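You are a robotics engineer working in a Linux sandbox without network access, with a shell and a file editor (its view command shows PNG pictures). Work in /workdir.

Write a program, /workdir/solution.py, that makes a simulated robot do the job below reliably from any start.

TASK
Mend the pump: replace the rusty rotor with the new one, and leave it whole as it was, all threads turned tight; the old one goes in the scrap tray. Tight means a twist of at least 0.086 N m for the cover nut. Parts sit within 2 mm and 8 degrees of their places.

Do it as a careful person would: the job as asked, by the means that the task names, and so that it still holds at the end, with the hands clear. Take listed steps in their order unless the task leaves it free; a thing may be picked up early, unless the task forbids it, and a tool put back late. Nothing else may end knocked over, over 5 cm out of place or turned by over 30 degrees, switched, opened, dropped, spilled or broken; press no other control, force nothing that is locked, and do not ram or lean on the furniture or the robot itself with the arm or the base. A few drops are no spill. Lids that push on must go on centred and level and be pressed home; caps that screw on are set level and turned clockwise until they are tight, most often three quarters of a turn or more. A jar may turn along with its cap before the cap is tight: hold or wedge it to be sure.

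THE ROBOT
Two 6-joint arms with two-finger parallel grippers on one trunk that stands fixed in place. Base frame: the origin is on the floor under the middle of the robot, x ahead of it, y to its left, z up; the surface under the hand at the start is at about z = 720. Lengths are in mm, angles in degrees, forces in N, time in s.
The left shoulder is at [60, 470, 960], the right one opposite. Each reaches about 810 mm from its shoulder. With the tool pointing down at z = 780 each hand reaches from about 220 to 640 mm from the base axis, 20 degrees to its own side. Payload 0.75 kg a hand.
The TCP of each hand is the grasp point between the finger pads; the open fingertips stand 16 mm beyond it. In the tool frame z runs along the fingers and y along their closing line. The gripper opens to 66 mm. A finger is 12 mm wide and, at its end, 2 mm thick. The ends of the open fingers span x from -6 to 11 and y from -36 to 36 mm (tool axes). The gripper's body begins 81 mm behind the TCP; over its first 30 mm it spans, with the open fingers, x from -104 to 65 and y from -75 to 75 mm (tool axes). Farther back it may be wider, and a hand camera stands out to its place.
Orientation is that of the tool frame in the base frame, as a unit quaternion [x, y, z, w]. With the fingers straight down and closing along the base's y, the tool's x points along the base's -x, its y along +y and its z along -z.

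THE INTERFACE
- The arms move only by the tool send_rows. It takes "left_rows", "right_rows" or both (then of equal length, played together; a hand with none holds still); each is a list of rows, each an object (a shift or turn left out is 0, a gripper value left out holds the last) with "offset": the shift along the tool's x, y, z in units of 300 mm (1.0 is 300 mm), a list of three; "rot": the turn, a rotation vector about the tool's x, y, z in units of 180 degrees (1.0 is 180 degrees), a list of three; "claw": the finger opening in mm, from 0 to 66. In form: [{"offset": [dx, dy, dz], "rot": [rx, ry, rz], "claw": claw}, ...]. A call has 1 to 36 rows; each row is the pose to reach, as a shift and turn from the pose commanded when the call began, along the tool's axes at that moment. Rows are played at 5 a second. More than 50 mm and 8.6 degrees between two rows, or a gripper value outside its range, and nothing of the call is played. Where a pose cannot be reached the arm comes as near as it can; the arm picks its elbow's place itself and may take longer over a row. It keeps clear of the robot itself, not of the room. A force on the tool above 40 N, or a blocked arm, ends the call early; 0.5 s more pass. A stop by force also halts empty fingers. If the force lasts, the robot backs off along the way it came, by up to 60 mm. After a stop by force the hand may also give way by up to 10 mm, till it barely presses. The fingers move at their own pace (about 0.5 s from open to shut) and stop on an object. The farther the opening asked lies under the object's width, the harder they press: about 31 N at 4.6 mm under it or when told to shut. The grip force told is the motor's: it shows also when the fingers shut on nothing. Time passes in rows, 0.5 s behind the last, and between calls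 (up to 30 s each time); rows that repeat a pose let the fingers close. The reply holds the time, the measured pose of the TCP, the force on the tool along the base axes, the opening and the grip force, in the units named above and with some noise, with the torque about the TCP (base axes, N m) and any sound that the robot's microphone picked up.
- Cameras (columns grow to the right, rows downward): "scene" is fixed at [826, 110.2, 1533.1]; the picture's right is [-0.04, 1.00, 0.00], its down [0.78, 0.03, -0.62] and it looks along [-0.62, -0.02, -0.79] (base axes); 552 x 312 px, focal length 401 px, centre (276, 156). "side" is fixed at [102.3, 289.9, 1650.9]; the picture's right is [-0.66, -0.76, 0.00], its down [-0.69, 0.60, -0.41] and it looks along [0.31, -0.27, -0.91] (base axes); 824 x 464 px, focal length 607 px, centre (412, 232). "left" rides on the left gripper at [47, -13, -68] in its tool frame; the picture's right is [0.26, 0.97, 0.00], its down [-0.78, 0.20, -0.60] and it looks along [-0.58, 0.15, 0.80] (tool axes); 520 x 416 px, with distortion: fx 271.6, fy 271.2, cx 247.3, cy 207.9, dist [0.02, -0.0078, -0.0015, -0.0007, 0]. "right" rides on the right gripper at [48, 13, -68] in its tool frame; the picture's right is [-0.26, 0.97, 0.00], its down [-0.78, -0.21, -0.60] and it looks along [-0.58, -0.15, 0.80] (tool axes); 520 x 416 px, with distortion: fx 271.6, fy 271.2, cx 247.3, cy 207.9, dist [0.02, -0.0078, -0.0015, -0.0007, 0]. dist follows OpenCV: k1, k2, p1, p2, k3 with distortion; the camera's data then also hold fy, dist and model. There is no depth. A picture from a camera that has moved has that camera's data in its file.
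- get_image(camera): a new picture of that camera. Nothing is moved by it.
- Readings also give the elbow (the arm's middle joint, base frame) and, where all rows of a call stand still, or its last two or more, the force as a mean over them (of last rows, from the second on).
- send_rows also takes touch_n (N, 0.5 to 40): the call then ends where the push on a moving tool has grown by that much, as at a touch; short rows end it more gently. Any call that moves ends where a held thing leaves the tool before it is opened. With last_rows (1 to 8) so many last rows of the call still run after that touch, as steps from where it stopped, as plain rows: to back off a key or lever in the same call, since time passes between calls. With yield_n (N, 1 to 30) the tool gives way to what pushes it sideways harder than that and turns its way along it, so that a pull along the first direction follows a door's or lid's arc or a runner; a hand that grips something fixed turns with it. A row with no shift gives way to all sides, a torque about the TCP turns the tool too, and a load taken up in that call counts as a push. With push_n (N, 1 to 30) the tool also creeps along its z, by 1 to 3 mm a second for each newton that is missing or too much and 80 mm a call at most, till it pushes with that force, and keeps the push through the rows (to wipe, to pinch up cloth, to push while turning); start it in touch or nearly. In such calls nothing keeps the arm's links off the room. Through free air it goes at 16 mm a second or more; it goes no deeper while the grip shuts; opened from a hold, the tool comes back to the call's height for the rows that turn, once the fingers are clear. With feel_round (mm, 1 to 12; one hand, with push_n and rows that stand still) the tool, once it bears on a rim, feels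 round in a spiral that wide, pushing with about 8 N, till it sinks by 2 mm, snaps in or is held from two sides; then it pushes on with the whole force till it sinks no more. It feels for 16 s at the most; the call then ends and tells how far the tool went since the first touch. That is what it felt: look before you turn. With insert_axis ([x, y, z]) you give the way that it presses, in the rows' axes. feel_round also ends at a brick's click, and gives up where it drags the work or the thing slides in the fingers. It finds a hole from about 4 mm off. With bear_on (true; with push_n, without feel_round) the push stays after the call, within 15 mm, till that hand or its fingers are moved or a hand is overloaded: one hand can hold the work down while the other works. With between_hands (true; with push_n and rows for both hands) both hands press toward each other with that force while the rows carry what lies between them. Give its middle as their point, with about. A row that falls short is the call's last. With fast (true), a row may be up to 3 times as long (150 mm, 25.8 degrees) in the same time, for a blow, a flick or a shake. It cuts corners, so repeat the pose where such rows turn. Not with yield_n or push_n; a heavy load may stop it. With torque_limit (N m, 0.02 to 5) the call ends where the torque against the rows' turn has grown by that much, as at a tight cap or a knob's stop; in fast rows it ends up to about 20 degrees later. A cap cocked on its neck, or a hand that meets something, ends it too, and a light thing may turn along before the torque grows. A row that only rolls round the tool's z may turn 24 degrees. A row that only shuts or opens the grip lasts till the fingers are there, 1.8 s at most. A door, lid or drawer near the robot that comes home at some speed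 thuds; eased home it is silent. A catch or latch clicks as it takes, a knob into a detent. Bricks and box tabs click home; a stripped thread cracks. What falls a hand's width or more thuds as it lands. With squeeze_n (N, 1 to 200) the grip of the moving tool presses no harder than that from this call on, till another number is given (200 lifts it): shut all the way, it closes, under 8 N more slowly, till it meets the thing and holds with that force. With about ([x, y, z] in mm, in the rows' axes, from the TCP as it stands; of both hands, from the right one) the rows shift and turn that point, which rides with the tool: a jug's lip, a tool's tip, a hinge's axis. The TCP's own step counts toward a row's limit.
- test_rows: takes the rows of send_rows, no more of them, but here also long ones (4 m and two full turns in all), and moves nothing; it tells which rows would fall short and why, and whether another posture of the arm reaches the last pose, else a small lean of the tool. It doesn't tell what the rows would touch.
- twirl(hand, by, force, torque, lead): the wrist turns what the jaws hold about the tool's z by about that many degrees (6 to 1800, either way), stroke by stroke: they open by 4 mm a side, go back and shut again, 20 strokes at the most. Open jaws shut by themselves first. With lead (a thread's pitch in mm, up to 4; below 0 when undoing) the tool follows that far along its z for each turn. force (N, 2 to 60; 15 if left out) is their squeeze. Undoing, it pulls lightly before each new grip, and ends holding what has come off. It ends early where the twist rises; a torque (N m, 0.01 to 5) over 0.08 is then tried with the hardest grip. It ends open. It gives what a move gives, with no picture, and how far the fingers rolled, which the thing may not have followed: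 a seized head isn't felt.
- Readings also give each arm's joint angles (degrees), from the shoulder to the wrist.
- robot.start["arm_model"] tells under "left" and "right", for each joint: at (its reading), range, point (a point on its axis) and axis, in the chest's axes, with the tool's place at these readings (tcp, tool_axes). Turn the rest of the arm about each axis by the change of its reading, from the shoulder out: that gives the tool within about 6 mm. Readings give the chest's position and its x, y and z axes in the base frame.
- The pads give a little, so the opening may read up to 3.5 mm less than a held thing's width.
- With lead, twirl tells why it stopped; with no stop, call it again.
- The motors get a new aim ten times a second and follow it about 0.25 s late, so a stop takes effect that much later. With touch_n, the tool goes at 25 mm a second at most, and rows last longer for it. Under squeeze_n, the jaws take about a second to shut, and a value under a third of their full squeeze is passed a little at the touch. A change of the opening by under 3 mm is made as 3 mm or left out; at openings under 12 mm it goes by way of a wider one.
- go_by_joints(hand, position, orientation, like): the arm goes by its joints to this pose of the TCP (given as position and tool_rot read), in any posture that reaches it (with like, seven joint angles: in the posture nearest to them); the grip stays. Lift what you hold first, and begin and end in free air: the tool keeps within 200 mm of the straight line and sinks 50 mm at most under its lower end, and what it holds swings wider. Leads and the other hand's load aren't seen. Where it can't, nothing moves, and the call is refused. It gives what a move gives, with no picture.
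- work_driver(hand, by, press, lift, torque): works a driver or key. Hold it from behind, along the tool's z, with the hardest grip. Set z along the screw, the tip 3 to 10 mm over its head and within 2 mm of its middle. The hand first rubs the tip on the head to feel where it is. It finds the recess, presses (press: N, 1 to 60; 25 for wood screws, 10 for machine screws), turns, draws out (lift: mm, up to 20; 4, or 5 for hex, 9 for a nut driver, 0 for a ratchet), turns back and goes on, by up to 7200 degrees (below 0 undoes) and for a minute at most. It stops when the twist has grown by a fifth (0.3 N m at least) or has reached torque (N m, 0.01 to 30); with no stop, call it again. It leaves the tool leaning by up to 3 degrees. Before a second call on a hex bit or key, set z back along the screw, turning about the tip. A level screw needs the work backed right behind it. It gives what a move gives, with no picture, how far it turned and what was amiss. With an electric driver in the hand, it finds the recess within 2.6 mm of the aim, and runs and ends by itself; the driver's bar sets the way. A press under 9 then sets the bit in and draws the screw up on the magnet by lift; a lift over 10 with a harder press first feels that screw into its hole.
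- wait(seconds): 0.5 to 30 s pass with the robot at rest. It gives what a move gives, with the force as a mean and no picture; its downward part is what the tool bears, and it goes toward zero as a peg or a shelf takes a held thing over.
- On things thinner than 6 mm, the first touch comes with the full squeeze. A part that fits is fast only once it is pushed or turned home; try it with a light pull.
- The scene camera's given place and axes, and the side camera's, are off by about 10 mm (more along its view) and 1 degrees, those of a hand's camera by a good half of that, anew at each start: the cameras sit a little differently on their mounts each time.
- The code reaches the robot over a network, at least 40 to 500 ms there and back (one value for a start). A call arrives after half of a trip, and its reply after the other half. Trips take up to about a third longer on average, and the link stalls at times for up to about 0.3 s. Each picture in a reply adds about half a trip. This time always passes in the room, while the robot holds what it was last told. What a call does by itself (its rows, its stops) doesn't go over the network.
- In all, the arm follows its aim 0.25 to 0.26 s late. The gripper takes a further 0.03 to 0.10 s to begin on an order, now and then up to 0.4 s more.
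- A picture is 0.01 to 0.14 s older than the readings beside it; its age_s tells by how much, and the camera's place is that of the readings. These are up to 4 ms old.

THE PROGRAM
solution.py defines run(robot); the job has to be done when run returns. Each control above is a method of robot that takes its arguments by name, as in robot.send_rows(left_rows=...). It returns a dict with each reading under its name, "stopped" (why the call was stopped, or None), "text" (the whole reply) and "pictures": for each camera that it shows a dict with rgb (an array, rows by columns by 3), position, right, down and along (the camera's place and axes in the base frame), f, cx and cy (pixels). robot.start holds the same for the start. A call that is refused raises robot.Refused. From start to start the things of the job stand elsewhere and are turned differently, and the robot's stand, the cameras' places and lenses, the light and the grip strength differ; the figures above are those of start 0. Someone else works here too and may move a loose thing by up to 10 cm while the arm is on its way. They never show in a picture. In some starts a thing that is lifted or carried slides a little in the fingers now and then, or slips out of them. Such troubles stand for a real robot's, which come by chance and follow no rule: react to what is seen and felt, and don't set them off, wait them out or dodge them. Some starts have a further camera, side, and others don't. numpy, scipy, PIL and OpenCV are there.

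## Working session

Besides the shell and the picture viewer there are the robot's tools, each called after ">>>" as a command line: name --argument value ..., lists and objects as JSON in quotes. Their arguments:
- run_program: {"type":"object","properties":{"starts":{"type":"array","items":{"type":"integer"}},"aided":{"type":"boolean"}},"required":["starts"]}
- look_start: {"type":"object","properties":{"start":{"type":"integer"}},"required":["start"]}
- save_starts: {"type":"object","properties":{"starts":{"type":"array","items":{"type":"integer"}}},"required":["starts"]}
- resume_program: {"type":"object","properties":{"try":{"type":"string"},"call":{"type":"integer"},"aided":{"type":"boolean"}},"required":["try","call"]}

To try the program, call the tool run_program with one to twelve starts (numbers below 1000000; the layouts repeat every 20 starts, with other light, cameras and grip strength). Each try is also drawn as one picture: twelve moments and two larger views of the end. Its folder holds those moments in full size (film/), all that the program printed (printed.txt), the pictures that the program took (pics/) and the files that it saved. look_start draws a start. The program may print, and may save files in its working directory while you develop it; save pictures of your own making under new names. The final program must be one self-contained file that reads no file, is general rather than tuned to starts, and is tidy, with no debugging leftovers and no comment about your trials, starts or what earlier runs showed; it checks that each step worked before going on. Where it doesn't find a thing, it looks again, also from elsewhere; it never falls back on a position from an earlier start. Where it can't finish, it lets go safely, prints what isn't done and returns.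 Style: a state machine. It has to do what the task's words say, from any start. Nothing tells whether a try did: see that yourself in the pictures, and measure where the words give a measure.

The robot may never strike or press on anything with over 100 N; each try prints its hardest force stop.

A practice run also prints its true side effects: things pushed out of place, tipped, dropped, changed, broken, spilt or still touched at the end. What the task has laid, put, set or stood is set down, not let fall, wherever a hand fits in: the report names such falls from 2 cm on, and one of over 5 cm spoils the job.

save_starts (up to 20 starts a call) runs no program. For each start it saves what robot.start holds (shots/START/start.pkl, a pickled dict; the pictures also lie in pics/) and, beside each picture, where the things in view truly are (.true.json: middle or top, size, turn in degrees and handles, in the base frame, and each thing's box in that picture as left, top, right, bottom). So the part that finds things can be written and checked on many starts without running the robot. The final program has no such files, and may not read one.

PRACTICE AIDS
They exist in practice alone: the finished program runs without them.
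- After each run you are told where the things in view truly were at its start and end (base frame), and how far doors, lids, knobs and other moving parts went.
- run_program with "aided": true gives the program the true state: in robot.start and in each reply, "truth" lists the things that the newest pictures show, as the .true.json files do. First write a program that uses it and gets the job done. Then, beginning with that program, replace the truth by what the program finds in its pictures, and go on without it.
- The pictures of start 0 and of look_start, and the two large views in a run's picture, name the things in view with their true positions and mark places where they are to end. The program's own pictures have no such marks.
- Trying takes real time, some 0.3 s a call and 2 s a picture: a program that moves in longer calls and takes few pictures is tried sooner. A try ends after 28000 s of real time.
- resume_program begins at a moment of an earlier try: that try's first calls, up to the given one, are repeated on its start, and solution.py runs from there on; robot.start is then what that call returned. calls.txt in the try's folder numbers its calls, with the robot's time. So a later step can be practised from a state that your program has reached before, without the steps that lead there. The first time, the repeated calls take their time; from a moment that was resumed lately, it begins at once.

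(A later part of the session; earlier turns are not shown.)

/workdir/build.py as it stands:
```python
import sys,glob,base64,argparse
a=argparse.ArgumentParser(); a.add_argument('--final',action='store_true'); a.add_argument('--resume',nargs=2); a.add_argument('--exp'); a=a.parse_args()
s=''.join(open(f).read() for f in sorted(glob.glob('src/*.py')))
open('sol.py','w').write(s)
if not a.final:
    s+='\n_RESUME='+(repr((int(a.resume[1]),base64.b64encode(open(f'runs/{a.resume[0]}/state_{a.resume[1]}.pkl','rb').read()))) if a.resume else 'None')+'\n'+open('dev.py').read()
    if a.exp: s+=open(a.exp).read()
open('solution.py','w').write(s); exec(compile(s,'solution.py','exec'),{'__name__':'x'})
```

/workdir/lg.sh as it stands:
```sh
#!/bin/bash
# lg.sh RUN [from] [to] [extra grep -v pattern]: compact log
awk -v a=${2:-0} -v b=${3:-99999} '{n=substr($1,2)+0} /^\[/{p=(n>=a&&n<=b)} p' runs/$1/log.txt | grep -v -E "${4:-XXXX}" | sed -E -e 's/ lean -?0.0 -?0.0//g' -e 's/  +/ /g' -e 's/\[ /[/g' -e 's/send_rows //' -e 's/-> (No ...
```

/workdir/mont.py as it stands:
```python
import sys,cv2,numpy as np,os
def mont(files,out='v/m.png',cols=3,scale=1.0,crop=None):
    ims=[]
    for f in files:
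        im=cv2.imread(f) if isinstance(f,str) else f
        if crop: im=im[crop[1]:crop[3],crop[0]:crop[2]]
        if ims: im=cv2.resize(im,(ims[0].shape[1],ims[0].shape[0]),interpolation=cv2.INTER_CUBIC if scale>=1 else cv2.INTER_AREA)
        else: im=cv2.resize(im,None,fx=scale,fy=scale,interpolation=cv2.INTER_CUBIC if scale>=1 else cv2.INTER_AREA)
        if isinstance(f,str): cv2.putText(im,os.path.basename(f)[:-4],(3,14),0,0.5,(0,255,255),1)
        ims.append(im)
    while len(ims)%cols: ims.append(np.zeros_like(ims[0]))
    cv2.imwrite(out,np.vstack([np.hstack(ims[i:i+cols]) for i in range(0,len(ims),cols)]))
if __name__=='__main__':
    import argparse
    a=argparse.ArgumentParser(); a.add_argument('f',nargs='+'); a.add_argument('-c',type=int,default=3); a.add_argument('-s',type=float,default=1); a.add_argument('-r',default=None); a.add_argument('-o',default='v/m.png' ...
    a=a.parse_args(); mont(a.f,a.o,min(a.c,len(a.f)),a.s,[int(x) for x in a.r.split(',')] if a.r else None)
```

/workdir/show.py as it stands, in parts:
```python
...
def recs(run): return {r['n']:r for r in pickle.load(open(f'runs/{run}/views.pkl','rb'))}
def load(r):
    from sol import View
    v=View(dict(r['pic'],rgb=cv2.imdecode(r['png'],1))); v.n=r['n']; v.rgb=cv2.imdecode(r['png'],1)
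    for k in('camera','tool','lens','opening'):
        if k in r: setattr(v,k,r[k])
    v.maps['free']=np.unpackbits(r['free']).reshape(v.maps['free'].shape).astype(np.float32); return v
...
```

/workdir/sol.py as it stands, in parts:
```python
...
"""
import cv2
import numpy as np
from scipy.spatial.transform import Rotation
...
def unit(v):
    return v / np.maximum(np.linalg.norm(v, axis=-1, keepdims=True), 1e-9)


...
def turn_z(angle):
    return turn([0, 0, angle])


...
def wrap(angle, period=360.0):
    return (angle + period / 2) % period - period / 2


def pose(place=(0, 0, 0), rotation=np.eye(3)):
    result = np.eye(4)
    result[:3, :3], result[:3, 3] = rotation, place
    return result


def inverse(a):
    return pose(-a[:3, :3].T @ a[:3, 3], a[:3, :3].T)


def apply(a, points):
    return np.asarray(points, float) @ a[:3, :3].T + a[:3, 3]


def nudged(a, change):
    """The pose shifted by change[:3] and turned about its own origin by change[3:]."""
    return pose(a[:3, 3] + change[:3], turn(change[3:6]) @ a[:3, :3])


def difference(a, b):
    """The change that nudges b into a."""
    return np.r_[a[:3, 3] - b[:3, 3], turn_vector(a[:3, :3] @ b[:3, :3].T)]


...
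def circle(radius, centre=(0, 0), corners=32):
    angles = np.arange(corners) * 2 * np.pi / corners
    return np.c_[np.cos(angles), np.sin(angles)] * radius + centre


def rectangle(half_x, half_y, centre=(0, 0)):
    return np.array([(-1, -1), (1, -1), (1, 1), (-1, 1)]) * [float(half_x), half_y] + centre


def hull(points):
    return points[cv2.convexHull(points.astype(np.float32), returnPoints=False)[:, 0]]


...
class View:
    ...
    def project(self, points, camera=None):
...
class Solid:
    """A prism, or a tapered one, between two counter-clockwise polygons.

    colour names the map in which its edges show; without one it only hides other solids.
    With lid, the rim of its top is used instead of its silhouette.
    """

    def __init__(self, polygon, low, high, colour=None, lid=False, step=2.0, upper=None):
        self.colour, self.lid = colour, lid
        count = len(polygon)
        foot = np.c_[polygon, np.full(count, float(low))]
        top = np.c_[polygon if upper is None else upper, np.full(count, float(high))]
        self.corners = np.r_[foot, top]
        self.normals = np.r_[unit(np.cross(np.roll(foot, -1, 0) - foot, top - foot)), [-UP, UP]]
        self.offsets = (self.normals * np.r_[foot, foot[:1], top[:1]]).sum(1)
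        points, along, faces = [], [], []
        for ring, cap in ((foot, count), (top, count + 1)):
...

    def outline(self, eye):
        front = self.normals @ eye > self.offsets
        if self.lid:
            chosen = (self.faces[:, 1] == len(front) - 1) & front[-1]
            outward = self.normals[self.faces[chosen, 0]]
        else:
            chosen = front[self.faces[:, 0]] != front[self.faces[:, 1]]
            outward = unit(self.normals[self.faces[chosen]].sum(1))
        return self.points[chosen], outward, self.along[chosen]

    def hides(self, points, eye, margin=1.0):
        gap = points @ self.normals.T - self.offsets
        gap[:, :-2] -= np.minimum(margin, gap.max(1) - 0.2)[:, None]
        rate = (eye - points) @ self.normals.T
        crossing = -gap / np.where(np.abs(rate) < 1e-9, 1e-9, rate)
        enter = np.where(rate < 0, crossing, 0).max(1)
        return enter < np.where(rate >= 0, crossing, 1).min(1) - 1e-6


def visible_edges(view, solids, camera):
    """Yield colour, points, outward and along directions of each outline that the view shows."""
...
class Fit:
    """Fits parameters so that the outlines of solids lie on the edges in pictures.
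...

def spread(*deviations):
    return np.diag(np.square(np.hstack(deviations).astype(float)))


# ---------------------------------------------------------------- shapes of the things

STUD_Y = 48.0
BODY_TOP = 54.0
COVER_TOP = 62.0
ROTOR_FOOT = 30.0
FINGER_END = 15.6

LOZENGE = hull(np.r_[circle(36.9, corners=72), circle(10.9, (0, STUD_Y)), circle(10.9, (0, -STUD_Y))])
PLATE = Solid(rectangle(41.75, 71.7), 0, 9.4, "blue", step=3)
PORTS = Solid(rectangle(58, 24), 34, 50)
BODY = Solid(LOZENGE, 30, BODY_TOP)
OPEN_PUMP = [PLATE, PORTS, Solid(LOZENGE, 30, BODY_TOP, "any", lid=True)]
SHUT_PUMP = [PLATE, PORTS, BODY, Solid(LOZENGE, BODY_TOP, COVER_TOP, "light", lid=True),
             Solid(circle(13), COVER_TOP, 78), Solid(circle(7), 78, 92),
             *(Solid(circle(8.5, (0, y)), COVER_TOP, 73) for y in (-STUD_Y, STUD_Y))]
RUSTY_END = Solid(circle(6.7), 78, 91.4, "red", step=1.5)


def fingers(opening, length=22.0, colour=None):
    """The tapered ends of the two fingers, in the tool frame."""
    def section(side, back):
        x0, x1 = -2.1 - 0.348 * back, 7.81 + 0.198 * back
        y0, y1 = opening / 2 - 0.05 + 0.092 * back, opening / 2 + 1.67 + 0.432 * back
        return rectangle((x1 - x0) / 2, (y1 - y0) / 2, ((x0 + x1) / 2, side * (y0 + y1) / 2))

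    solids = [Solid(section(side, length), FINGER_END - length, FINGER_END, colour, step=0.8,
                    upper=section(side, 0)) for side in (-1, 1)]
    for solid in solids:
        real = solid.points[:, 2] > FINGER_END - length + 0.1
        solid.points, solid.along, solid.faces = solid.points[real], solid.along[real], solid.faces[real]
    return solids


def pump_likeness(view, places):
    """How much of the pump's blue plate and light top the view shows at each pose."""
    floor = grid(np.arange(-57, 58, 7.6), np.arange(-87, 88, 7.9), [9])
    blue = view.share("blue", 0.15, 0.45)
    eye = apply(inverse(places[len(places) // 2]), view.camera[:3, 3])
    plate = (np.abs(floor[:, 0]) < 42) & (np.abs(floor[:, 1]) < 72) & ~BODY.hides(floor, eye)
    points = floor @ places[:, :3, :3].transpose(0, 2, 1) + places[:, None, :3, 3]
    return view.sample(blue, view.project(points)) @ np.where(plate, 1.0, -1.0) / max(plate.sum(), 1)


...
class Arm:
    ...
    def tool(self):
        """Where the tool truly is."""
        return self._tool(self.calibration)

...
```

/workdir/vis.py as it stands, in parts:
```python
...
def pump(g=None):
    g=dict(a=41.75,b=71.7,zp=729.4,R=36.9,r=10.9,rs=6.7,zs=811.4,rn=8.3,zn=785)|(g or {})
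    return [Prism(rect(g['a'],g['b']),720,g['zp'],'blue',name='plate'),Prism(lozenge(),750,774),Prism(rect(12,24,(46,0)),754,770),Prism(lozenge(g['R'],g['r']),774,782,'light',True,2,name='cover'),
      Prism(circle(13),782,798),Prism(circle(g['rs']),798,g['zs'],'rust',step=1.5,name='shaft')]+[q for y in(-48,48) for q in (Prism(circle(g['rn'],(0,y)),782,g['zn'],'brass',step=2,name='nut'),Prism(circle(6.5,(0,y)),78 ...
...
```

```bash
cd /workdir && ./lg.sh 013_start1 0 9999 'sight_pump|\. send_rows (left|right)  '; python3 show.py 013_start1
```

```text
[314 380s] move left <0.0 -2.2 90.1 yaw -90 lean 0.2 -0.3 v> 1.50 at <0.1 -2.4 87.9 yaw -90 lean 0.2 -0.2 v> press -31.47
[315 380s] TRUTH rotor [63. -231. 31.] y112.0 t0; pump cover [0. 0. 76.] y-90.0 t0; cover nut [-58. 129. 5.] y60.0 t0; cover nut [-61. -130. 5.] y-60.0 t0; rusty rotor [0. 0. 61.] y-90.0 t0
[316 383s] move left <0.0 -2.2 102.1 yaw -90 lean 0.2 -0.3 v> 1.50 at <-0.2 -1.6 99.6 yaw -90 lean 0.3 -0.3 v> press -31.81
[317 383s] TRUTH pump cover [-1. 1. 88.] y-90.0 t0; rusty rotor [0. 0. 61.] y-90.0 t1
[318 386s] move left <0.0 -2.2 114.1 yaw -90 lean 0.2 -0.3 v> 1.50 at <-0.7 -1.0 110.0 yaw -90 lean 0.3 -0.4 v> press -33.43
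[319 386s] TRUTH pump cover [-1. 2. 98.] y-90.0 t0; rusty rotor [-1. 1. 61.] y-90.0 t2
[320 389s] move left <0.0 -2.2 126.1 yaw -90 lean 0.2 -0.3 v> 1.50 at <-0.9 -0.9 122.5 yaw -90 lean 0.4 -0.4 v> press -32.96
[321 389s] TRUTH pump cover [-1. 2. 111.] y-90.0 t0; rusty rotor [0. 0. 61.] y-90.0 t0
[322 392s] move left <113.0 30.0 134.1 yaw -90 v> at <112.6 31.7 132.3 yaw -90 lean 0.4 -0.3 v> press -8.40
[323 392s] TRUTH outer rotor ring [0. 3. 47.] y-90.0 t0; pump cover [112. 33. 121.] y-90.0 t0
[324 394s] move left <113.0 30.0 36.1 yaw -90 v> at <111.9 31.9 33.4 yaw -90 lean 0.3 -0.2 v> press -5.10
[325 394s] TRUTH pump cover [112. 34. 22.] y-90.0 t0
[326 396s] move left <113.0 30.0 24.1 yaw -90 v> 2 at <113.1 30.5 23.2 yaw -90 lean 0.3 -0.2 v> press -7.25
[327 397s] correct left <113.0 30.0 20.2 yaw -90 v> at <114.8 28.7 22.9 yaw -90 lean -0.2 0.3 v> press -2.07
[328 398s] correct left <113.0 30.0 19.9 yaw -90 v> at <114.9 28.4 22.8 yaw -90 lean -0.2 0.4 v> press 2.25
[329 399s] correct left <113.0 30.0 19.8 yaw -90 v> at <114.8 28.5 22.8 yaw -90 lean -0.2 0.4 v> press 4.84
[330 400s] correct left <113.0 30.0 19.8 yaw -90 v> at <114.8 28.5 22.7 yaw -90 lean -0.3 0.4 v> press 7.35
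[330 400s] lower left <113.0 30.0 19.1 yaw -90 v> across=3 -> 3.64 at <114.8 28.5 22.7 yaw -90 lean -0.3 0.4 v> press 7.35
[331 401s] relax left at <114.5 28.9 23.0 yaw -90 lean -0.2 0.3 v> press -18.29
[332 401s] TRUTH pump cover [115. 31. 12.] y-90.0 t0
[335 405s] move left <113.0 30.0 59.1 yaw -90 v> 4 at <114.9 29.2 62.2 yaw -90 lean -0.3 0.2 v> press -31.50
[337 406s] move left <113.0 30.0 84.1 yaw -90 v> at <114.1 30.2 84.1 yaw -90 lean -0.2 0.0 v> press -34.57
[338 406s] TRUTH outer rotor ring [0. 3. 47.] y-90.0 t0
[339 408s] move left <113.0 30.0 144.1 yaw -90 v> at <113.2 30.5 143.7 yaw -90 lean 0.1 -0.0 v> press -34.97
[340 408s] === STATE cover off
[341 410s] move left <0.0 0.0 125.0 yaw -90 v> opening=66 at <-0.1 1.0 124.7 yaw -90 lean 0.1 -0.4 v> press -25.37
[342 410s] fit [view342] 164 0.95 [-0.41 0.08 -0.36 0.01 0.08 -0.04]
[343 414s] move left <0.0 0.0 125.0 yaw -180 v> opening=66 at <-0.1 -0.4 125.7 yaw 180 lean -0.0 0.1 v> press -18.98
[344 414s] fit [view344] 180 0.90 [-0. 0.12 0.05 0. 0.02 -0.09]
[345 418s] roll left 230.22 at <1.1 -0.5 126.4 yaw 50 lean 0.0 0.4 v> press -18.30
[346 420s] move left <0.0 0.0 125.0 yaw 90 v> opening=66 at <-0.1 0.2 125.6 yaw 90 lean -0.1 -0.1 v> press -4.36
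[347 420s] fit [view347] 160 0.95 [0.07 0.1 0.18 0.03 -0.02 -0.01]
[348 424s] move left <35.0 0.0 125.0 yaw 0 v> opening=66 at <34.6 0.1 124.5 yaw 0 lean 0.1 -0.2 v> press -6.90
[349 424s] fit [view349] 118 0.87 [0.02 -0.21 0.04 -0.03 -0.06 -0.04]
[350 426s] move left <-15.0 30.0 170.0 yaw 0 v> opening=66 at <-16.0 32.1 170.1 yaw 0 lean 0.1 -0.2 v> press -21.02
[351 426s] fit [view351] 202 0.93 [-0.09 0.05 0.07 0.01 0.03 0.03]
[352 428s] move left <0.0 0.0 125.0 yaw 0 v> opening=66 at <0.1 2.3 124.5 yaw -0 lean -0.0 0.1 v> press -6.81
[353 428s] fit [view353] 173 0.86 [0.2 -0.57 0.08 -0.08 -0.07 -0.05]
[353 428s] === STATE seen
[354 430s] move left <2.0 0.0 113.6 yaw 0 v> 3 opening=30 at <1.9 -0.9 115.2 yaw -0 lean -0.3 0.2 v> press -4.58
[355 430s] fit [view355] 156 0.88 [-0.46 0.54 -0.13 0.07 0.03 -0.04]
[356 434s] move left <2.0 0.0 81.6 yaw 0 v> 2 at <1.0 0.5 80.9 yaw 0 lean 0.2 -0.2 v> press -2.97
[357 434s] fit [view357] 126 0.87 [0.31 0.25 0.07 0.01 -0.05 -0.05]
[358 435s] correct left <2.0 0.0 81.6 yaw 0 v> at <1.5 1.0 79.7 yaw -0 lean 0.3 -0.1 v> press -6.24
[359 436s] correct left <2.0 0.0 81.6 yaw 0 v> at <2.6 0.4 79.9 yaw -0 lean -0.1 0.0 v> press -29.54
[360 437s] correct left <2.0 0.0 81.6 yaw 0 v> at <1.6 -0.5 82.2 yaw -0 lean -0.1 0.1 v> press -28.62
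[361 438s] correct left <2.0 0.0 81.6 yaw 0 v> at <1.7 -0.7 82.6 yaw -0 lean -0.1 0.1 v> press -25.85
[362 439s] correct left <2.0 0.0 81.6 yaw 0 v> at <1.9 -0.8 82.1 yaw -0 lean -0.2 0.3 v> press -20.40
[363 440s] correct left <2.0 0.0 81.6 yaw 0 v> at <2.1 -0.0 82.3 yaw -0 lean -0.1 0.1 v> press -19.13
[363 440s] settle left <2.0 0.0 81.6 yaw 0 v> at <2.1 -0.0 82.3 yaw -0 lean -0.1 0.1 v> press -19.13
[364 441s] relax left at <2.4 -0.3 82.2 yaw -0 lean -0.2 0.2 v> press -15.76
[365 442s] . left {'squeeze_n': 200} [319.0, 16.1, 805.5] F [-1.7, 1.3, -0.3] T [-0.12, -0.11, 0.0] w 13.20 26.20
[366 442s] fit [view366] 126 0.88 [-0.07 -0.31 -0.06 -0.07 -0.01 0.02]
[366 442s] === STATE old gripped
[367 444s] move left <2.0 0.0 89.6 yaw 0 v> 1.50 at <2.5 -0.8 86.9 yaw 0 lean -0.1 0.1 v> press -31.98
[368 444s] TRUTH rusty rotor [0. 0. 65.] y-90.0 t0
[369 447s] move left <2.0 0.0 97.6 yaw 0 v> 1.50 at <2.4 -0.5 95.2 yaw 0 lean -0.2 0.2 v> press -31.67
[370 447s] TRUTH rusty rotor [0. 0. 74.] y-90.0 t0
[371 450s] move left <2.0 0.0 111.6 yaw 0 v> 1.50 at <1.2 1.0 107.5 yaw -0 lean 0.2 -0.3 v> press -33.45
[372 450s] TRUTH rusty rotor [-1. 1. 86.] y-90.0 t1
[373 455s] move left <2.0 0.0 131.6 yaw 0 v> 1.50 at <2.0 0.5 128.1 yaw -0 lean -0.0 -0.3 v> press -32.89
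[374 455s] TRUTH rusty rotor [-1. 1. 107.] y-90.0 t1
[375 458s] move left <30.0 160.0 135.6 yaw 0 v> at <29.4 161.0 130.5 yaw -0 lean 0.7 -0.3 v> press -18.54
[376 458s] TRUTH rusty rotor [27. 161. 110.] y-90.0 t1
[377 460s] move left <30.0 160.0 67.6 yaw 0 v> at <30.7 159.5 67.6 yaw 0 lean 0.0 -0.2 v> press -1.75
[378 460s] TRUTH rusty rotor [29. 159. 47.] y-90.0 t0
[379 462s] move left <30.0 160.0 55.6 yaw 0 v> 2 at <30.3 159.4 55.8 yaw -0 lean -0.0 -0.1 v> press -1.61
[380 463s] correct left <30.0 160.0 52.8 yaw 0 v> at <31.1 159.1 55.7 yaw -0 lean -0.2 0.1 v> press 1.45
[381 464s] correct left <30.0 160.0 52.7 yaw 0 v> at <31.1 159.1 55.6 yaw -0 lean -0.3 0.1 v> press 3.98
[382 465s] correct left <30.0 160.0 52.6 yaw 0 v> at <31.1 159.1 55.6 yaw -0 lean -0.3 0.1 v> press 6.43
[382 465s] lower left <30.0 160.0 50.6 yaw 0 v> across=3 -> 4.95 at <31.1 159.1 55.6 yaw -0 lean -0.3 0.1 v> press 6.43
[383 466s] relax left at <31.1 159.1 55.7 yaw -0 lean -0.3 0.1 v> press -9.05
[384 466s] TRUTH rusty rotor [29. 159. 35.] y-90.0 t0
[387 470s] move left <30.0 160.0 90.6 yaw 0 v> 4 at <30.5 159.7 87.6 yaw 0 lean 0.1 -0.3 v> press -19.88
[389 472s] move left <30.0 160.0 115.6 yaw 0 v> at <29.4 160.8 111.9 yaw 0 lean 0.1 -0.3 v> press -20.78
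[391 473s] move left <30.0 160.0 145.6 yaw 0 v> at <28.7 161.6 143.0 yaw -0 lean 0.1 -0.3 v> press -19.86
[392 473s] === STATE scrapped
[393 477s] move left <0.0 0.0 115.0 yaw -90 v> opening=66 at <-0.2 0.2 114.7 yaw -90 lean -0.1 0.1 v> press -6.49
[394 477s] TRUTH outer rotor ring [0. 3. 47.] y-90.0 t0
[394 477s] fit [view394] 153 0.92 [0.04 0.03 -0.01 0.01 -0.02 0.05]
[395 481s] move left <0.0 0.0 115.0 yaw -180 v> opening=66 at <0.7 -1.4 117.0 yaw 180 lean -0.2 0.2 v> press -6.80
[396 481s] fit [view396] 175 0.91 [0. 0.14 0.12 0.04 0.02 0.02]
[397 485s] roll left 230.01 at <0.7 -1.1 116.9 yaw 50 lean -0.0 0.1 v> press -6.98
[398 487s] move left <0.0 0.0 115.0 yaw 90 v> opening=66 at <-0.7 0.9 113.0 yaw 90 lean 0.1 -0.1 v> press -17.28
[399 487s] fit [view399] 142 0.87 [-0. -0.13 -0.14 -0.03 0.02 0.04]
[400 491s] move left <35.0 0.0 115.0 yaw 0 v> opening=66 at <34.6 -0.2 114.7 yaw 0 lean 0.1 0.1 v> press -6.63
[401 491s] fit [view401] 120 0.90 [-0.02 -0.07 0. -0. -0.05 -0.01]
[402 493s] move left <-15.0 30.0 170.0 yaw 0 v> opening=66 at <-15.7 30.8 168.8 yaw 0 v> press -22.20
[403 493s] fit [view403] 198 0.90 [-0.17 0.28 0.14 0.05 0.06 0.03]
[404 495s] move left <0.0 0.0 115.0 yaw 0 v> opening=66 at <-0.8 -0.0 114.6 yaw -0 lean 0.1 -0.3 v> press -6.71
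[405 495s] fit [view405] 171 0.90 [0.09 -0.11 -0.05 -0.02 -0.03 -0.02]
[405 495s] REFUSED row 1 steps farther than a row can; nothing moved
[405 495s] CRASH Traceback (most recent call last):
 File "solution.py", line 745, in run
 if "experiment" in globals(): experiment(job, proxy)
 ~~~~~~~~~~^^^^^^^^^^^^
 File "solution.py", line 775, in experiment
 job.park(L)
 ~~~~~~~~^^^
 File "solution.py", line 693, in g
 try: r = f(*a, **k)
 ~^^^^^^^^^
 File "solution.py", line 635, in park
 arm.move(arm.upright(place), 45)
 ~~~~~~~~^^^^^^^^^^^^^^^^^^^^^^^^
 File "solution.py", line 693, in g
 try: r = f(*a, **k)
 ~^^^^^^^^^
 File "solution.py", line 518, in move
 going = going and self._send(piece + piece[-1:], opening=opening)
 ~~~~~~~~~~^^^^^^^^^^^^^^^^^^^^^^^^^^^^^^^^^^^^^
 File "solution.py", line 483, in _send
 return self._play([difference(back @ self._forward(joints), pose()) for joints in path], **options)
 ~~~~~~~~~~^^^^^^^^^^^^^^^^^^^^^^^^^^^^^^^^^^^^^^^^^^^^^^^^^^^^^^^^^^^^^^^^^^^^^^^^^^^^^^^^^^
 File "solution.py", line 473, in _play
 self._read(self.robot.send_rows(**{self.name + "_rows": rows}, **options))
 ~~~~~~~~~~~~~~~~~~~~^^^^^^^^^^^^^^^^^^^^^^^^^^^^^^^^^^^^^^^^^^
 File "solution.py", line 671, in call
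 try: r = f(**k)
 ~^^^^^
 ~~~~~~~~~~~~^^
Refused: row 1 steps farther than a row can; nothing moved

[405 495s] END real 153.78 cpu 2.79
[315, 317, 319, 321, 323, 325, 332, 334, 336, 338, 340, 342, 344, 347, 349, 351, 353, 355, 357, 366, 368, 370, 372, 374, 376, 378, 384, 386, 388, 390, 392, 394, 396, 399, 401, 403, 405]
```

```bash
cd /workdir
python3 show.py 013_start1 342 353 374 394 399 405 -s 1.5 -c 3 -r 80,0,425,290
```

```text
(no output)
```

View /workdir/v/m.png

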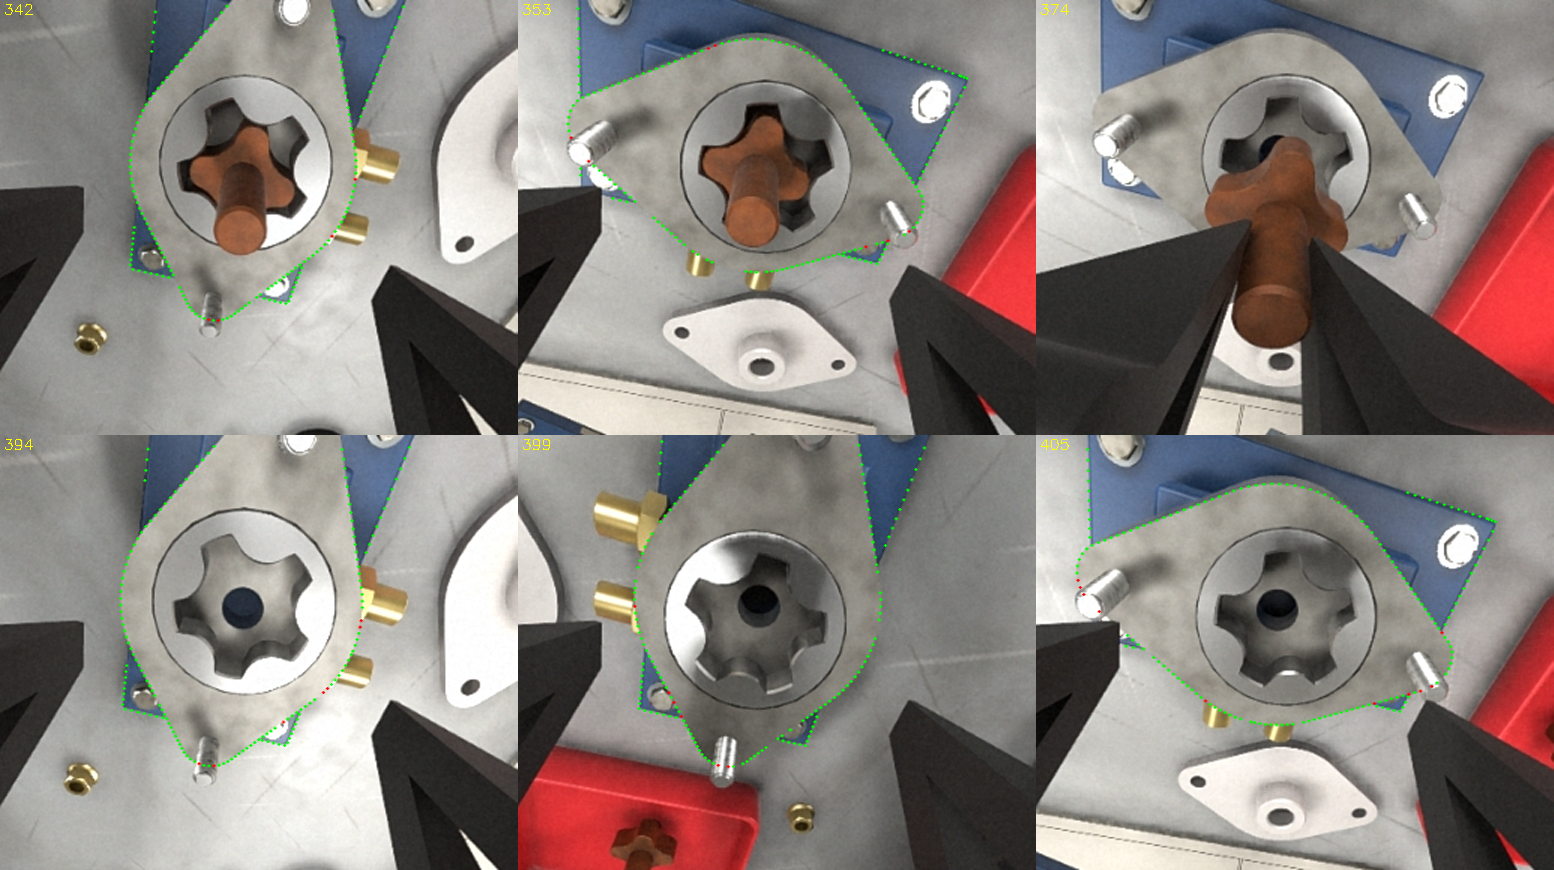

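```bash
cd /workdir && cat > t21.py <<'E'
from sol import *; from show import *
R=recs('013_start1')
def ortho(ns,z,c=(0,0),h=32,k=8,R=R,ell=()):
    X,Y=np.meshgrid(c[0]+np.arange(-h,h,1/k),c[1]-np.arange(-h,h,1/k)); acc=[]
    for n in ns:
        v=load(R[n]); uv=v.project(np.dstack([X,Y,X*0+z])).astype(np.float32); acc.append(cv2.remap(v.rgb,uv,None,2)[:,:,::-1])
    im=np.mean(acc,0).astype(np.uint8).copy()
    for x in range(-h//5*5,h,5):
        for y in range(-h//5*5,h,5): cv2.circle(im,((x+h)*k,(y+h)*k),1+(x==0 and y==0),(0,255,0) if x%10==0 and y%10==0 else (255,0,0),-1)
    for p in ell: cv2.polylines(im,[np.round((p*[1,-1]+h)*k*16).astype(np.int32)],True,(0,255,255),1,cv2.LINE_AA,4)
    return im
if __name__=='__main__':
  mont([ortho([342,344,347,349,353],54),ortho([394,396,399,401,405],54),ortho([394,396,399,401,405],40),ortho([349],54),ortho([342,344,347,353],92),ortho([396,399,401,405,403],73,(0,48),16,16)],cols=3)
E
python3 t21.py
```

```text
(no output)
```

View /workdir/v/m.png

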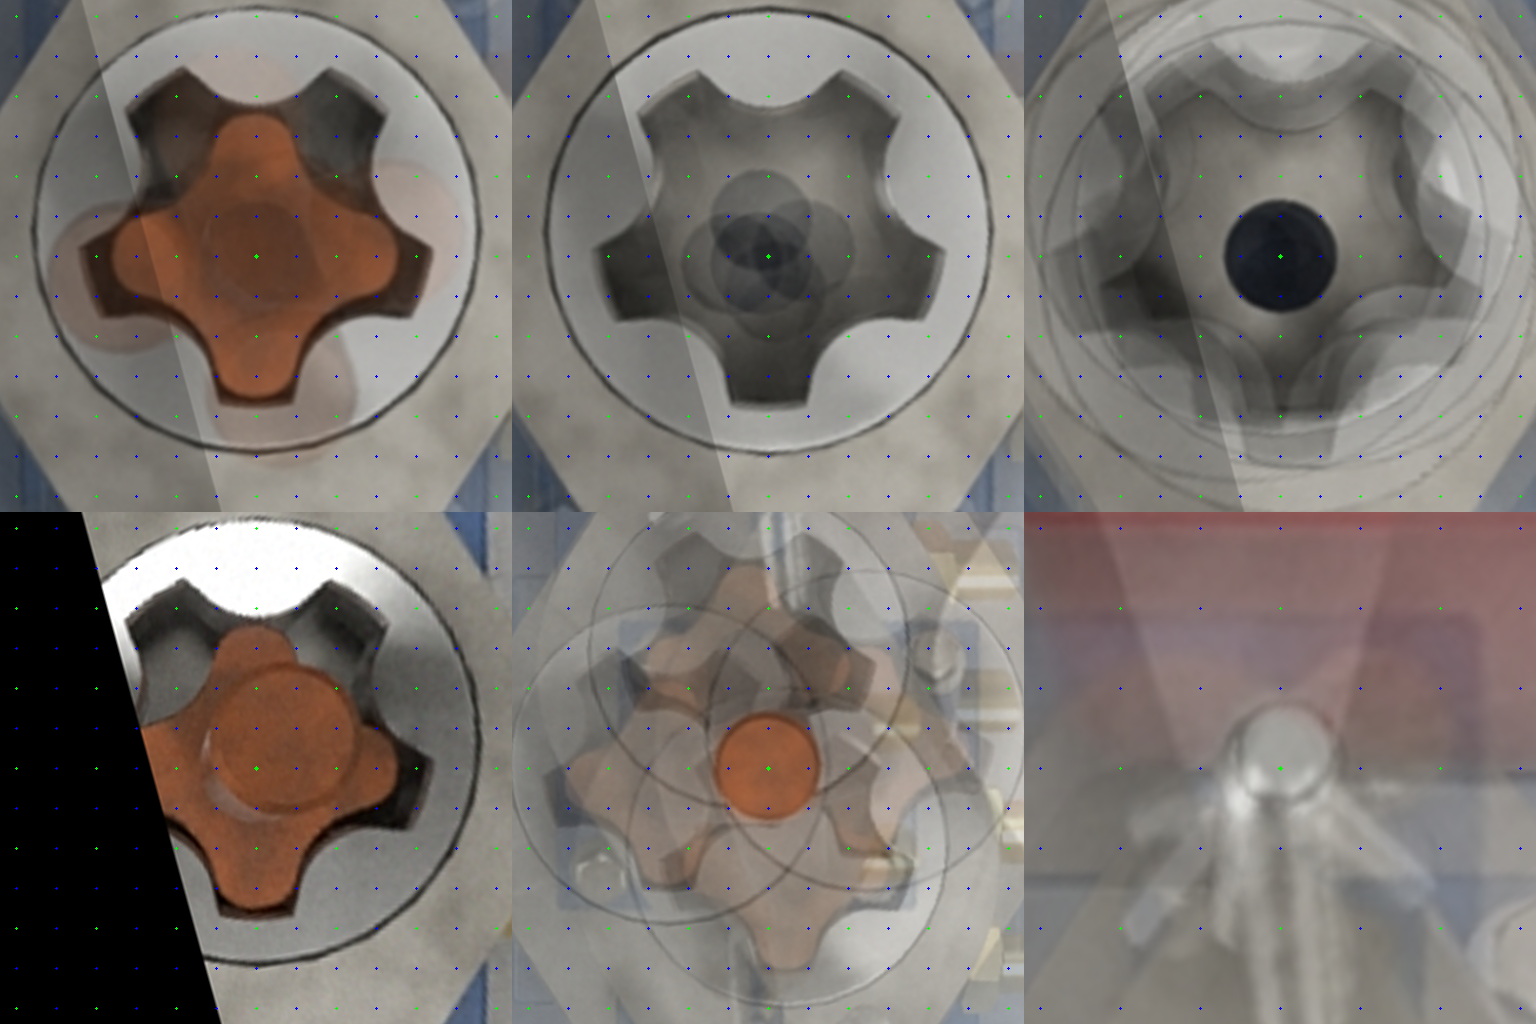

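```bash
cd /workdir
cat > t22.py <<'E'
from t21 import *
R7=recs('007_start1'); R12=recs('012_start1')
print(list(R7))
a=[ortho([24,26,28,30,32,36],z,(0,48),12,16,R7) for z in (64,73)]
a+=[ortho([9,11,15],z,(0,-48),12,16,R7) for z in (73,)]
a+=[img(R7[30],6,[0,62,64,126],False),img(R7[36],6,[208,125,272,189],False),img(R12[189],6,[196,123,260,187],False)]
a+=[ortho([298,300,309],78,(0,0),24,8,R12),ortho([298,300,309],62,(0,-48),12,16,R12)]
mont(a,cols=4)
E
python3 t22.py; grep "roll right" runs/012_start1/log.txt | cut -c1-90 | head -8
```

```text
[0, 4, 6, 8, 9, 11, 13, 15, 19, 21, 23, 24, 26, 28, 30, 32, 36, 44, 47, 49, 51]
[207 232s] roll right 300 -> True at <-1.4 -47.8 81.4 yaw -150 lean 0.3 0.6 v> press -14.2
[209 237s] roll right -300 -> True at <-0.4 -48.2 80.9 yaw -89 lean 0.2 0.4 v> press -14.7
[213 243s] roll right 300 -> True at <-0.2 -47.3 82.2 yaw -150 lean 0.1 0.3 v> press -13.6
[215 248s] roll right -300 -> True at <-0.2 -47.5 81.9 yaw -89 lean 0.1 0.2 v> press -13.9
[224 259s] roll right 300 -> True at <-1.8 -48.1 84.1 yaw -150 lean 0.0 0.1 v> press -13.5
[226 264s] roll right -300 -> True at <-1.0 -48.4 83.5 yaw -89 lean -0.2 0.0 v> press -14.
[230 270s] roll right 300 -> True at <-0.8 -47.5 84.8 yaw -150 lean -0.3 -0.1 v> press -13
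[232 275s] roll right -300 -> True at <-0.6 -47.7 85.2 yaw -89 lean -0.3 0.0 v> press -13.
```

View /workdir/v/m.png

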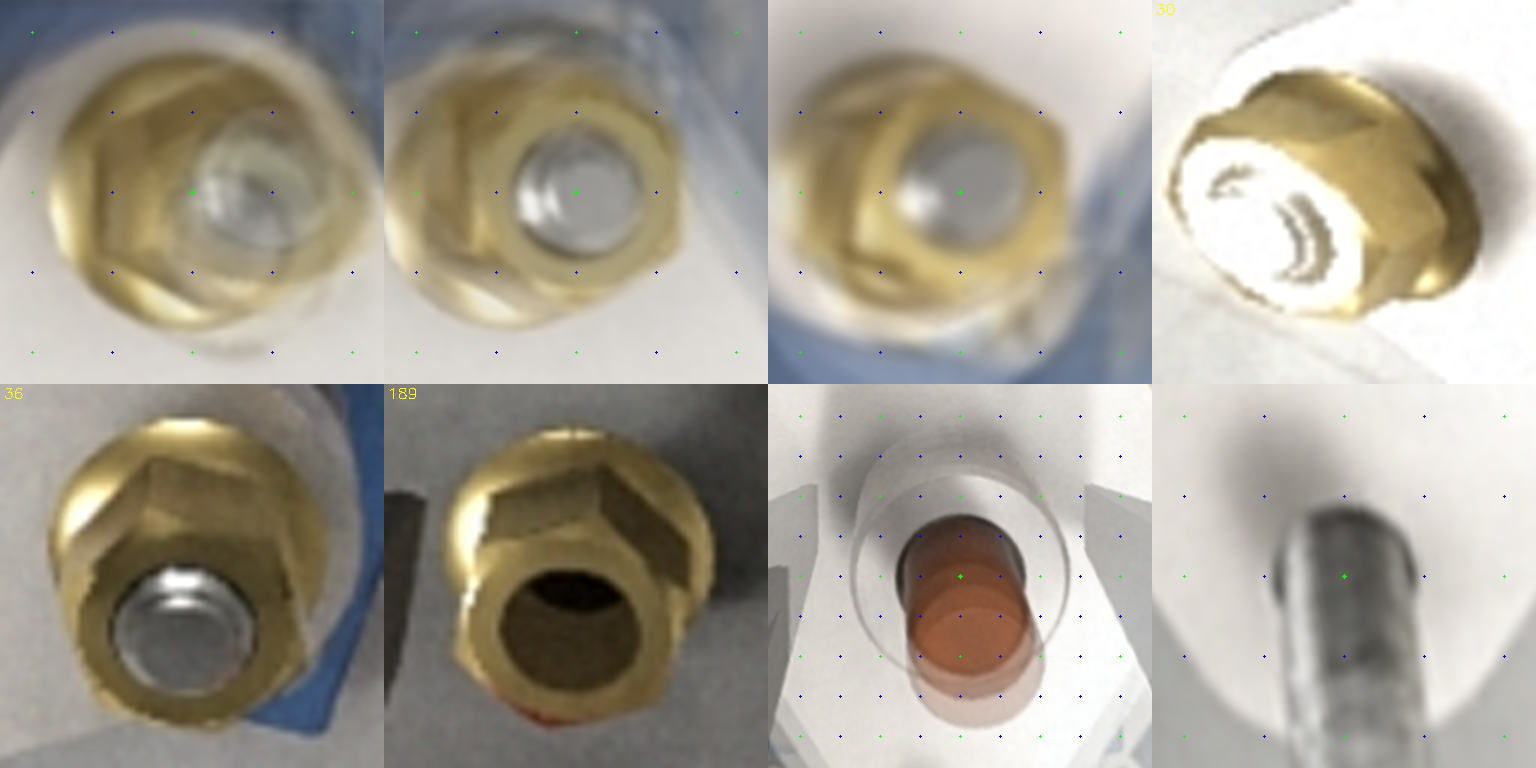

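```bash
cd /workdir
python3 - <<'E'
s=open('src/b_vision.py').read()
s=s.replace('''    With lid, the rim of its top is used instead of its silhouette.
    """

    def __init__(self, polygon, low, high, colour=None, lid=False, step=2.0, upper=None):
        self.colour, self.lid = colour, lid''','''    edges tells which of them are used: its "outline", the "rim" of its top, or "all" sharp ones.
    """

    def __init__(self, polygon, low, high, colour=None, edges="outline", step=2.0, upper=None):
        self.colour, self.edges = colour, edges''')
a=s.index('    def outline(self, eye)');b=s.index('    def hides(')
s=s[:a]+'''    def outline(self, eye):
        front = (self.normals @ eye > self.offsets)[self.faces]
        normals = self.normals[self.faces]
        if self.edges == "rim":
            chosen = (self.faces[:, 1] == len(self.normals) - 1) & front[:, 1]
            return self.points[chosen], normals[chosen, 0], self.along[chosen]
        chosen = front[:, 0] != front[:, 1]
        if self.edges == "all":
            chosen |= front.all(1) & ((normals[:, 0] * normals[:, 1]).sum(1) < 0.6)
        return self.points[chosen], unit(normals[chosen].sum(1)), self.along[chosen]

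'''+s[b:]
a=s.index('def spread(');b=s.index('def fingers(')
s=s[:a]+'''def spread(*deviations):
    return np.diag(np.square(np.hstack(deviations).astype(float)))


def fit_pose(views, solids, place, doubt, reaches=(6, 4, 2, 2), axes=np.eye(3)):
    """Refine a thing's pose; doubt is how far it may be shifted and turned, along the given axes."""
    def moved(change):
        return nudged(place, np.r_[axes @ change[:3], axes @ change[3:]])

    shots = [(view, solids, lambda change, view=view: inverse(moved(change)) @ view.camera) for view in views]
    fit = Fit(shots, np.zeros(6), spread(doubt), reaches)
    fit.pose = moved(fit.values)
    return fit


# ---------------------------------------------------------------- shapes of the things

STUD_Y = 48.1
STUD_TOP = 74.0
BODY_TOP = 54.0
COVER_TOP = 62.0
ROTOR_FOOT = 30.0
ECCENTRICITY = 3.2
FINGER_END = 15.6


def rotor_outline():
    """The four lobes: a trochoid, shrunk by the radius of the ring's teeth and some play."""
    angles = np.arange(64) * np.pi / 32
    tooth, normal = (26.2 * np.exp(1j * angles) + k * ECCENTRICITY * np.exp(5j * angles) for k in (1, 5))
    points = tooth - 11.5 * normal / np.abs(normal)
    return np.c_[points.real, points.imag]


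def ring_outline():
    """The hollow of the ring: a circle with five round teeth, one of them on +y."""
    angles = np.radians(wrap(np.arange(180) * 2.0 - 90, 72))
    tooth = 26.2 * np.cos(angles) - np.sqrt(np.maximum(10.7 ** 2 - (26.2 * np.sin(angles)) ** 2, 0))
    return circle(1, corners=180) * np.where(np.abs(angles) < 0.42, np.minimum(tooth, 22), 22)[:, None]


def hole(outline, height, step=1.5):
    return Solid(outline, height, height + 0.05, "any", "rim", step)


STUDS = [(0, -STUD_Y), (0, STUD_Y)]
LOZENGE = hull(np.vstack([circle(36.9, corners=72)] + [circle(10.9, stud) for stud in STUDS]))
LOBES = rotor_outline()
HOUSING = [Solid(rectangle(41.75, 71.7), 0, 9.4, "blue", step=3), Solid(rectangle(36, 24, (26, 0)), 10, 36),
           Solid(LOZENGE, 30, BODY_TOP, "any", "rim"), *(Solid(circle(4, stud), BODY_TOP, STUD_TOP) for stud in STUDS)]
POCKET = [hole(circle(7.1), 40)]
RING = [hole(ring_outline(), 0)]
COVER = [Solid(LOZENGE, 0, 8, "any", "rim"), Solid(circle(13.8), 8, 24), hole(circle(7.8), 24),
         *(hole(circle(4.5, stud), 8) for stud in STUDS)]
NUT = [Solid(circle(8.5), 0, 1.5, "brass", step=1), Solid(circle(7.5, corners=6), 2.2, 10.4, "brass", step=1),
       Solid(circle(7.5, corners=6), 2.2, 10.4, "any", "all", 1), hole(circle(4.2), 11, 1)]


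def rotor(colour, edges):
    cores = [hull(LOBES[np.abs(LOBES[:, k]) < 4.5]) for k in (0, 1)] + [circle(15, corners=4)]
    return [Solid(circle(6.5), 0, 10, colour), Solid(LOBES, 10, 24, colour, edges, 1.5),
            Solid(circle(6.5), 24, 61.6, colour, edges, 1.5), *(Solid(core, 10, 24) for core in cores)]


'''+s[b:]
s=s.replace("~BODY.hides(floor, eye)","~HOUSING[2].hides(floor, eye)")
s=s.replace('''    def outline(self, eye):''','''    def at(self, place):
        """A copy that stands at a pose."""
        moved = copy.copy(self)
        moved.corners, moved.points = apply(place, self.corners), apply(place, self.points)
        moved.normals, moved.along = self.normals @ place[:3, :3].T, self.along @ place[:3, :3].T
        moved.offsets = self.offsets + moved.normals @ place[:3, 3]
        return moved

    def outline(self, eye):''')
open('src/b_vision.py','w').write(s)
s=open('src/a_geom.py').read().replace('import cv2\n','import copy\n\nimport cv2\n'); open('src/a_geom.py','w').write(s)
E
python3 build.py; cat > t23.py <<'E'
from sol import *; from show import *
np.set_printoptions(precision=2,suppress=True,linewidth=200)
def over(v,solids,P,k=3,pad=12):
    cam=inverse(P)@v.camera; uv=np.vstack([v.project(p,cam) for _,p,_,_ in visible_edges(v,solids,cam)])
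    c=(uv.min(0)+uv.max(0))/2; h=(uv.max(0)-uv.min(0)).max()/2+pad; k=190/h
    M=np.array([[k,0,190-k*c[0]],[0,k,190-k*c[1]]]); im=cv2.warpAffine(v.rgb[:,:,::-1],M,(380,380),flags=2)
    for u in uv: cv2.circle(im,tuple(np.round((M@[*u,1])*16).astype(int)),13,(0,255,0),-1,cv2.LINE_AA,4)
    cv2.putText(im,str(v.n),(3,14),0,0.5,(0,255,255),1); return im
if __name__=='__main__':
  ims=[];OLD=rotor('red','outline')
  for run,n,sol,P in [('007',36,NUT,pose([0,48.1,62],turn_z(90))),('007',47,NUT,pose([0,48.1,62],turn_z(90))),('010',178,NUT,pose([0,48.1,69.5],turn_z(149))),('010',198,NUT,pose([0,48.1,67.8],turn_z(11))),('010',277,NUT,pose([0,48.1,62.2],turn_z(-149))),('012',189,NUT,pose([-58,129,0],turn_z(60))),
    ('012',313,COVER,pose([0,0,54])),('013',332,COVER,pose([115,31,0])),('013',338,COVER,pose([115,31,0])),('013',366,OLD,pose([0,0,30])),('013',374,OLD,pose([-1,1,76])),('013',394,RING,pose([0,3.2,54]))]:
    v=load(recs(run+'_start1')[n]); f=fit_pose([v],sol,P,[1.5,1,1.5,1,4,4],axes=v.tool[:3,:3]); print(run,n,f.hits,round(f.score,2),difference(f.pose,P),np.sqrt(np.diag(f.covariance))); ims.append(over(v,sol,f.pose))
  mont(ims,cols=4)
E
python3 t23.py
```

```text
007 36 146 0.68 [ 0.28  0.08 -0.14  0.23  1.99 -0.22] [0.26 0.12 0.56 0.7  1.08 1.12]
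007 47 60 0.69 [ 0.16 -0.03  0.48 -0.11 -0.24  0.3 ] [0.32 0.18 0.6  0.93 1.5  1.31]
010 178 37 0.56 [ 0.17 -0.05  0.37  0.38 -0.13 -0.22] [0.46 0.27 0.81 0.94 1.53 1.84]
010 198 47 0.64 [-0.3   0.03  0.41 -0.31  0.16 -0.21] [0.33 0.19 0.64 0.96 2.11 2.33]
010 277 43 0.59 [ 0.01 -0.    0.27 -0.04 -0.12 -0.33] [0.43 0.26 0.74 0.93 1.34 1.76]
012 189 155 0.76 [-0.45 -1.13 -0.04  0.13  0.28 -0.81] [0.27 0.12 0.56 0.69 0.92 1.09]
012 313 97 0.84 [-0.06 -0.19  0.32  0.71 -0.07  0.12] [0.12 0.06 0.21 0.54 0.38 0.15]
013 332 128 0.92 [-0.46 -0.13 -0.56  0.54 -0.5   0.11] [0.07 0.05 0.11 0.31 0.16 0.14]
013 338 173 0.97 [-0.04  0.08 -0.53  0.77 -0.15  0.17] [0.1  0.07 0.22 0.41 0.27 0.17]
013 366 35 0.38 [ 0.01  0.36  0.17  0.32 -0.45 -0.82] [0.6  0.27 0.95 0.46 1.27 0.72]
013 374 72 0.78 [ 0.84  0.14 -0.37  0.8  -0.25 -0.34] [0.17 0.14 0.62 0.3  0.63 0.51]
013 394 86 0.86 [-0.1   0.29  0.75 -0.78  0.02 -0.14] [0.2  0.12 0.77 0.89 1.51 0.41]
```

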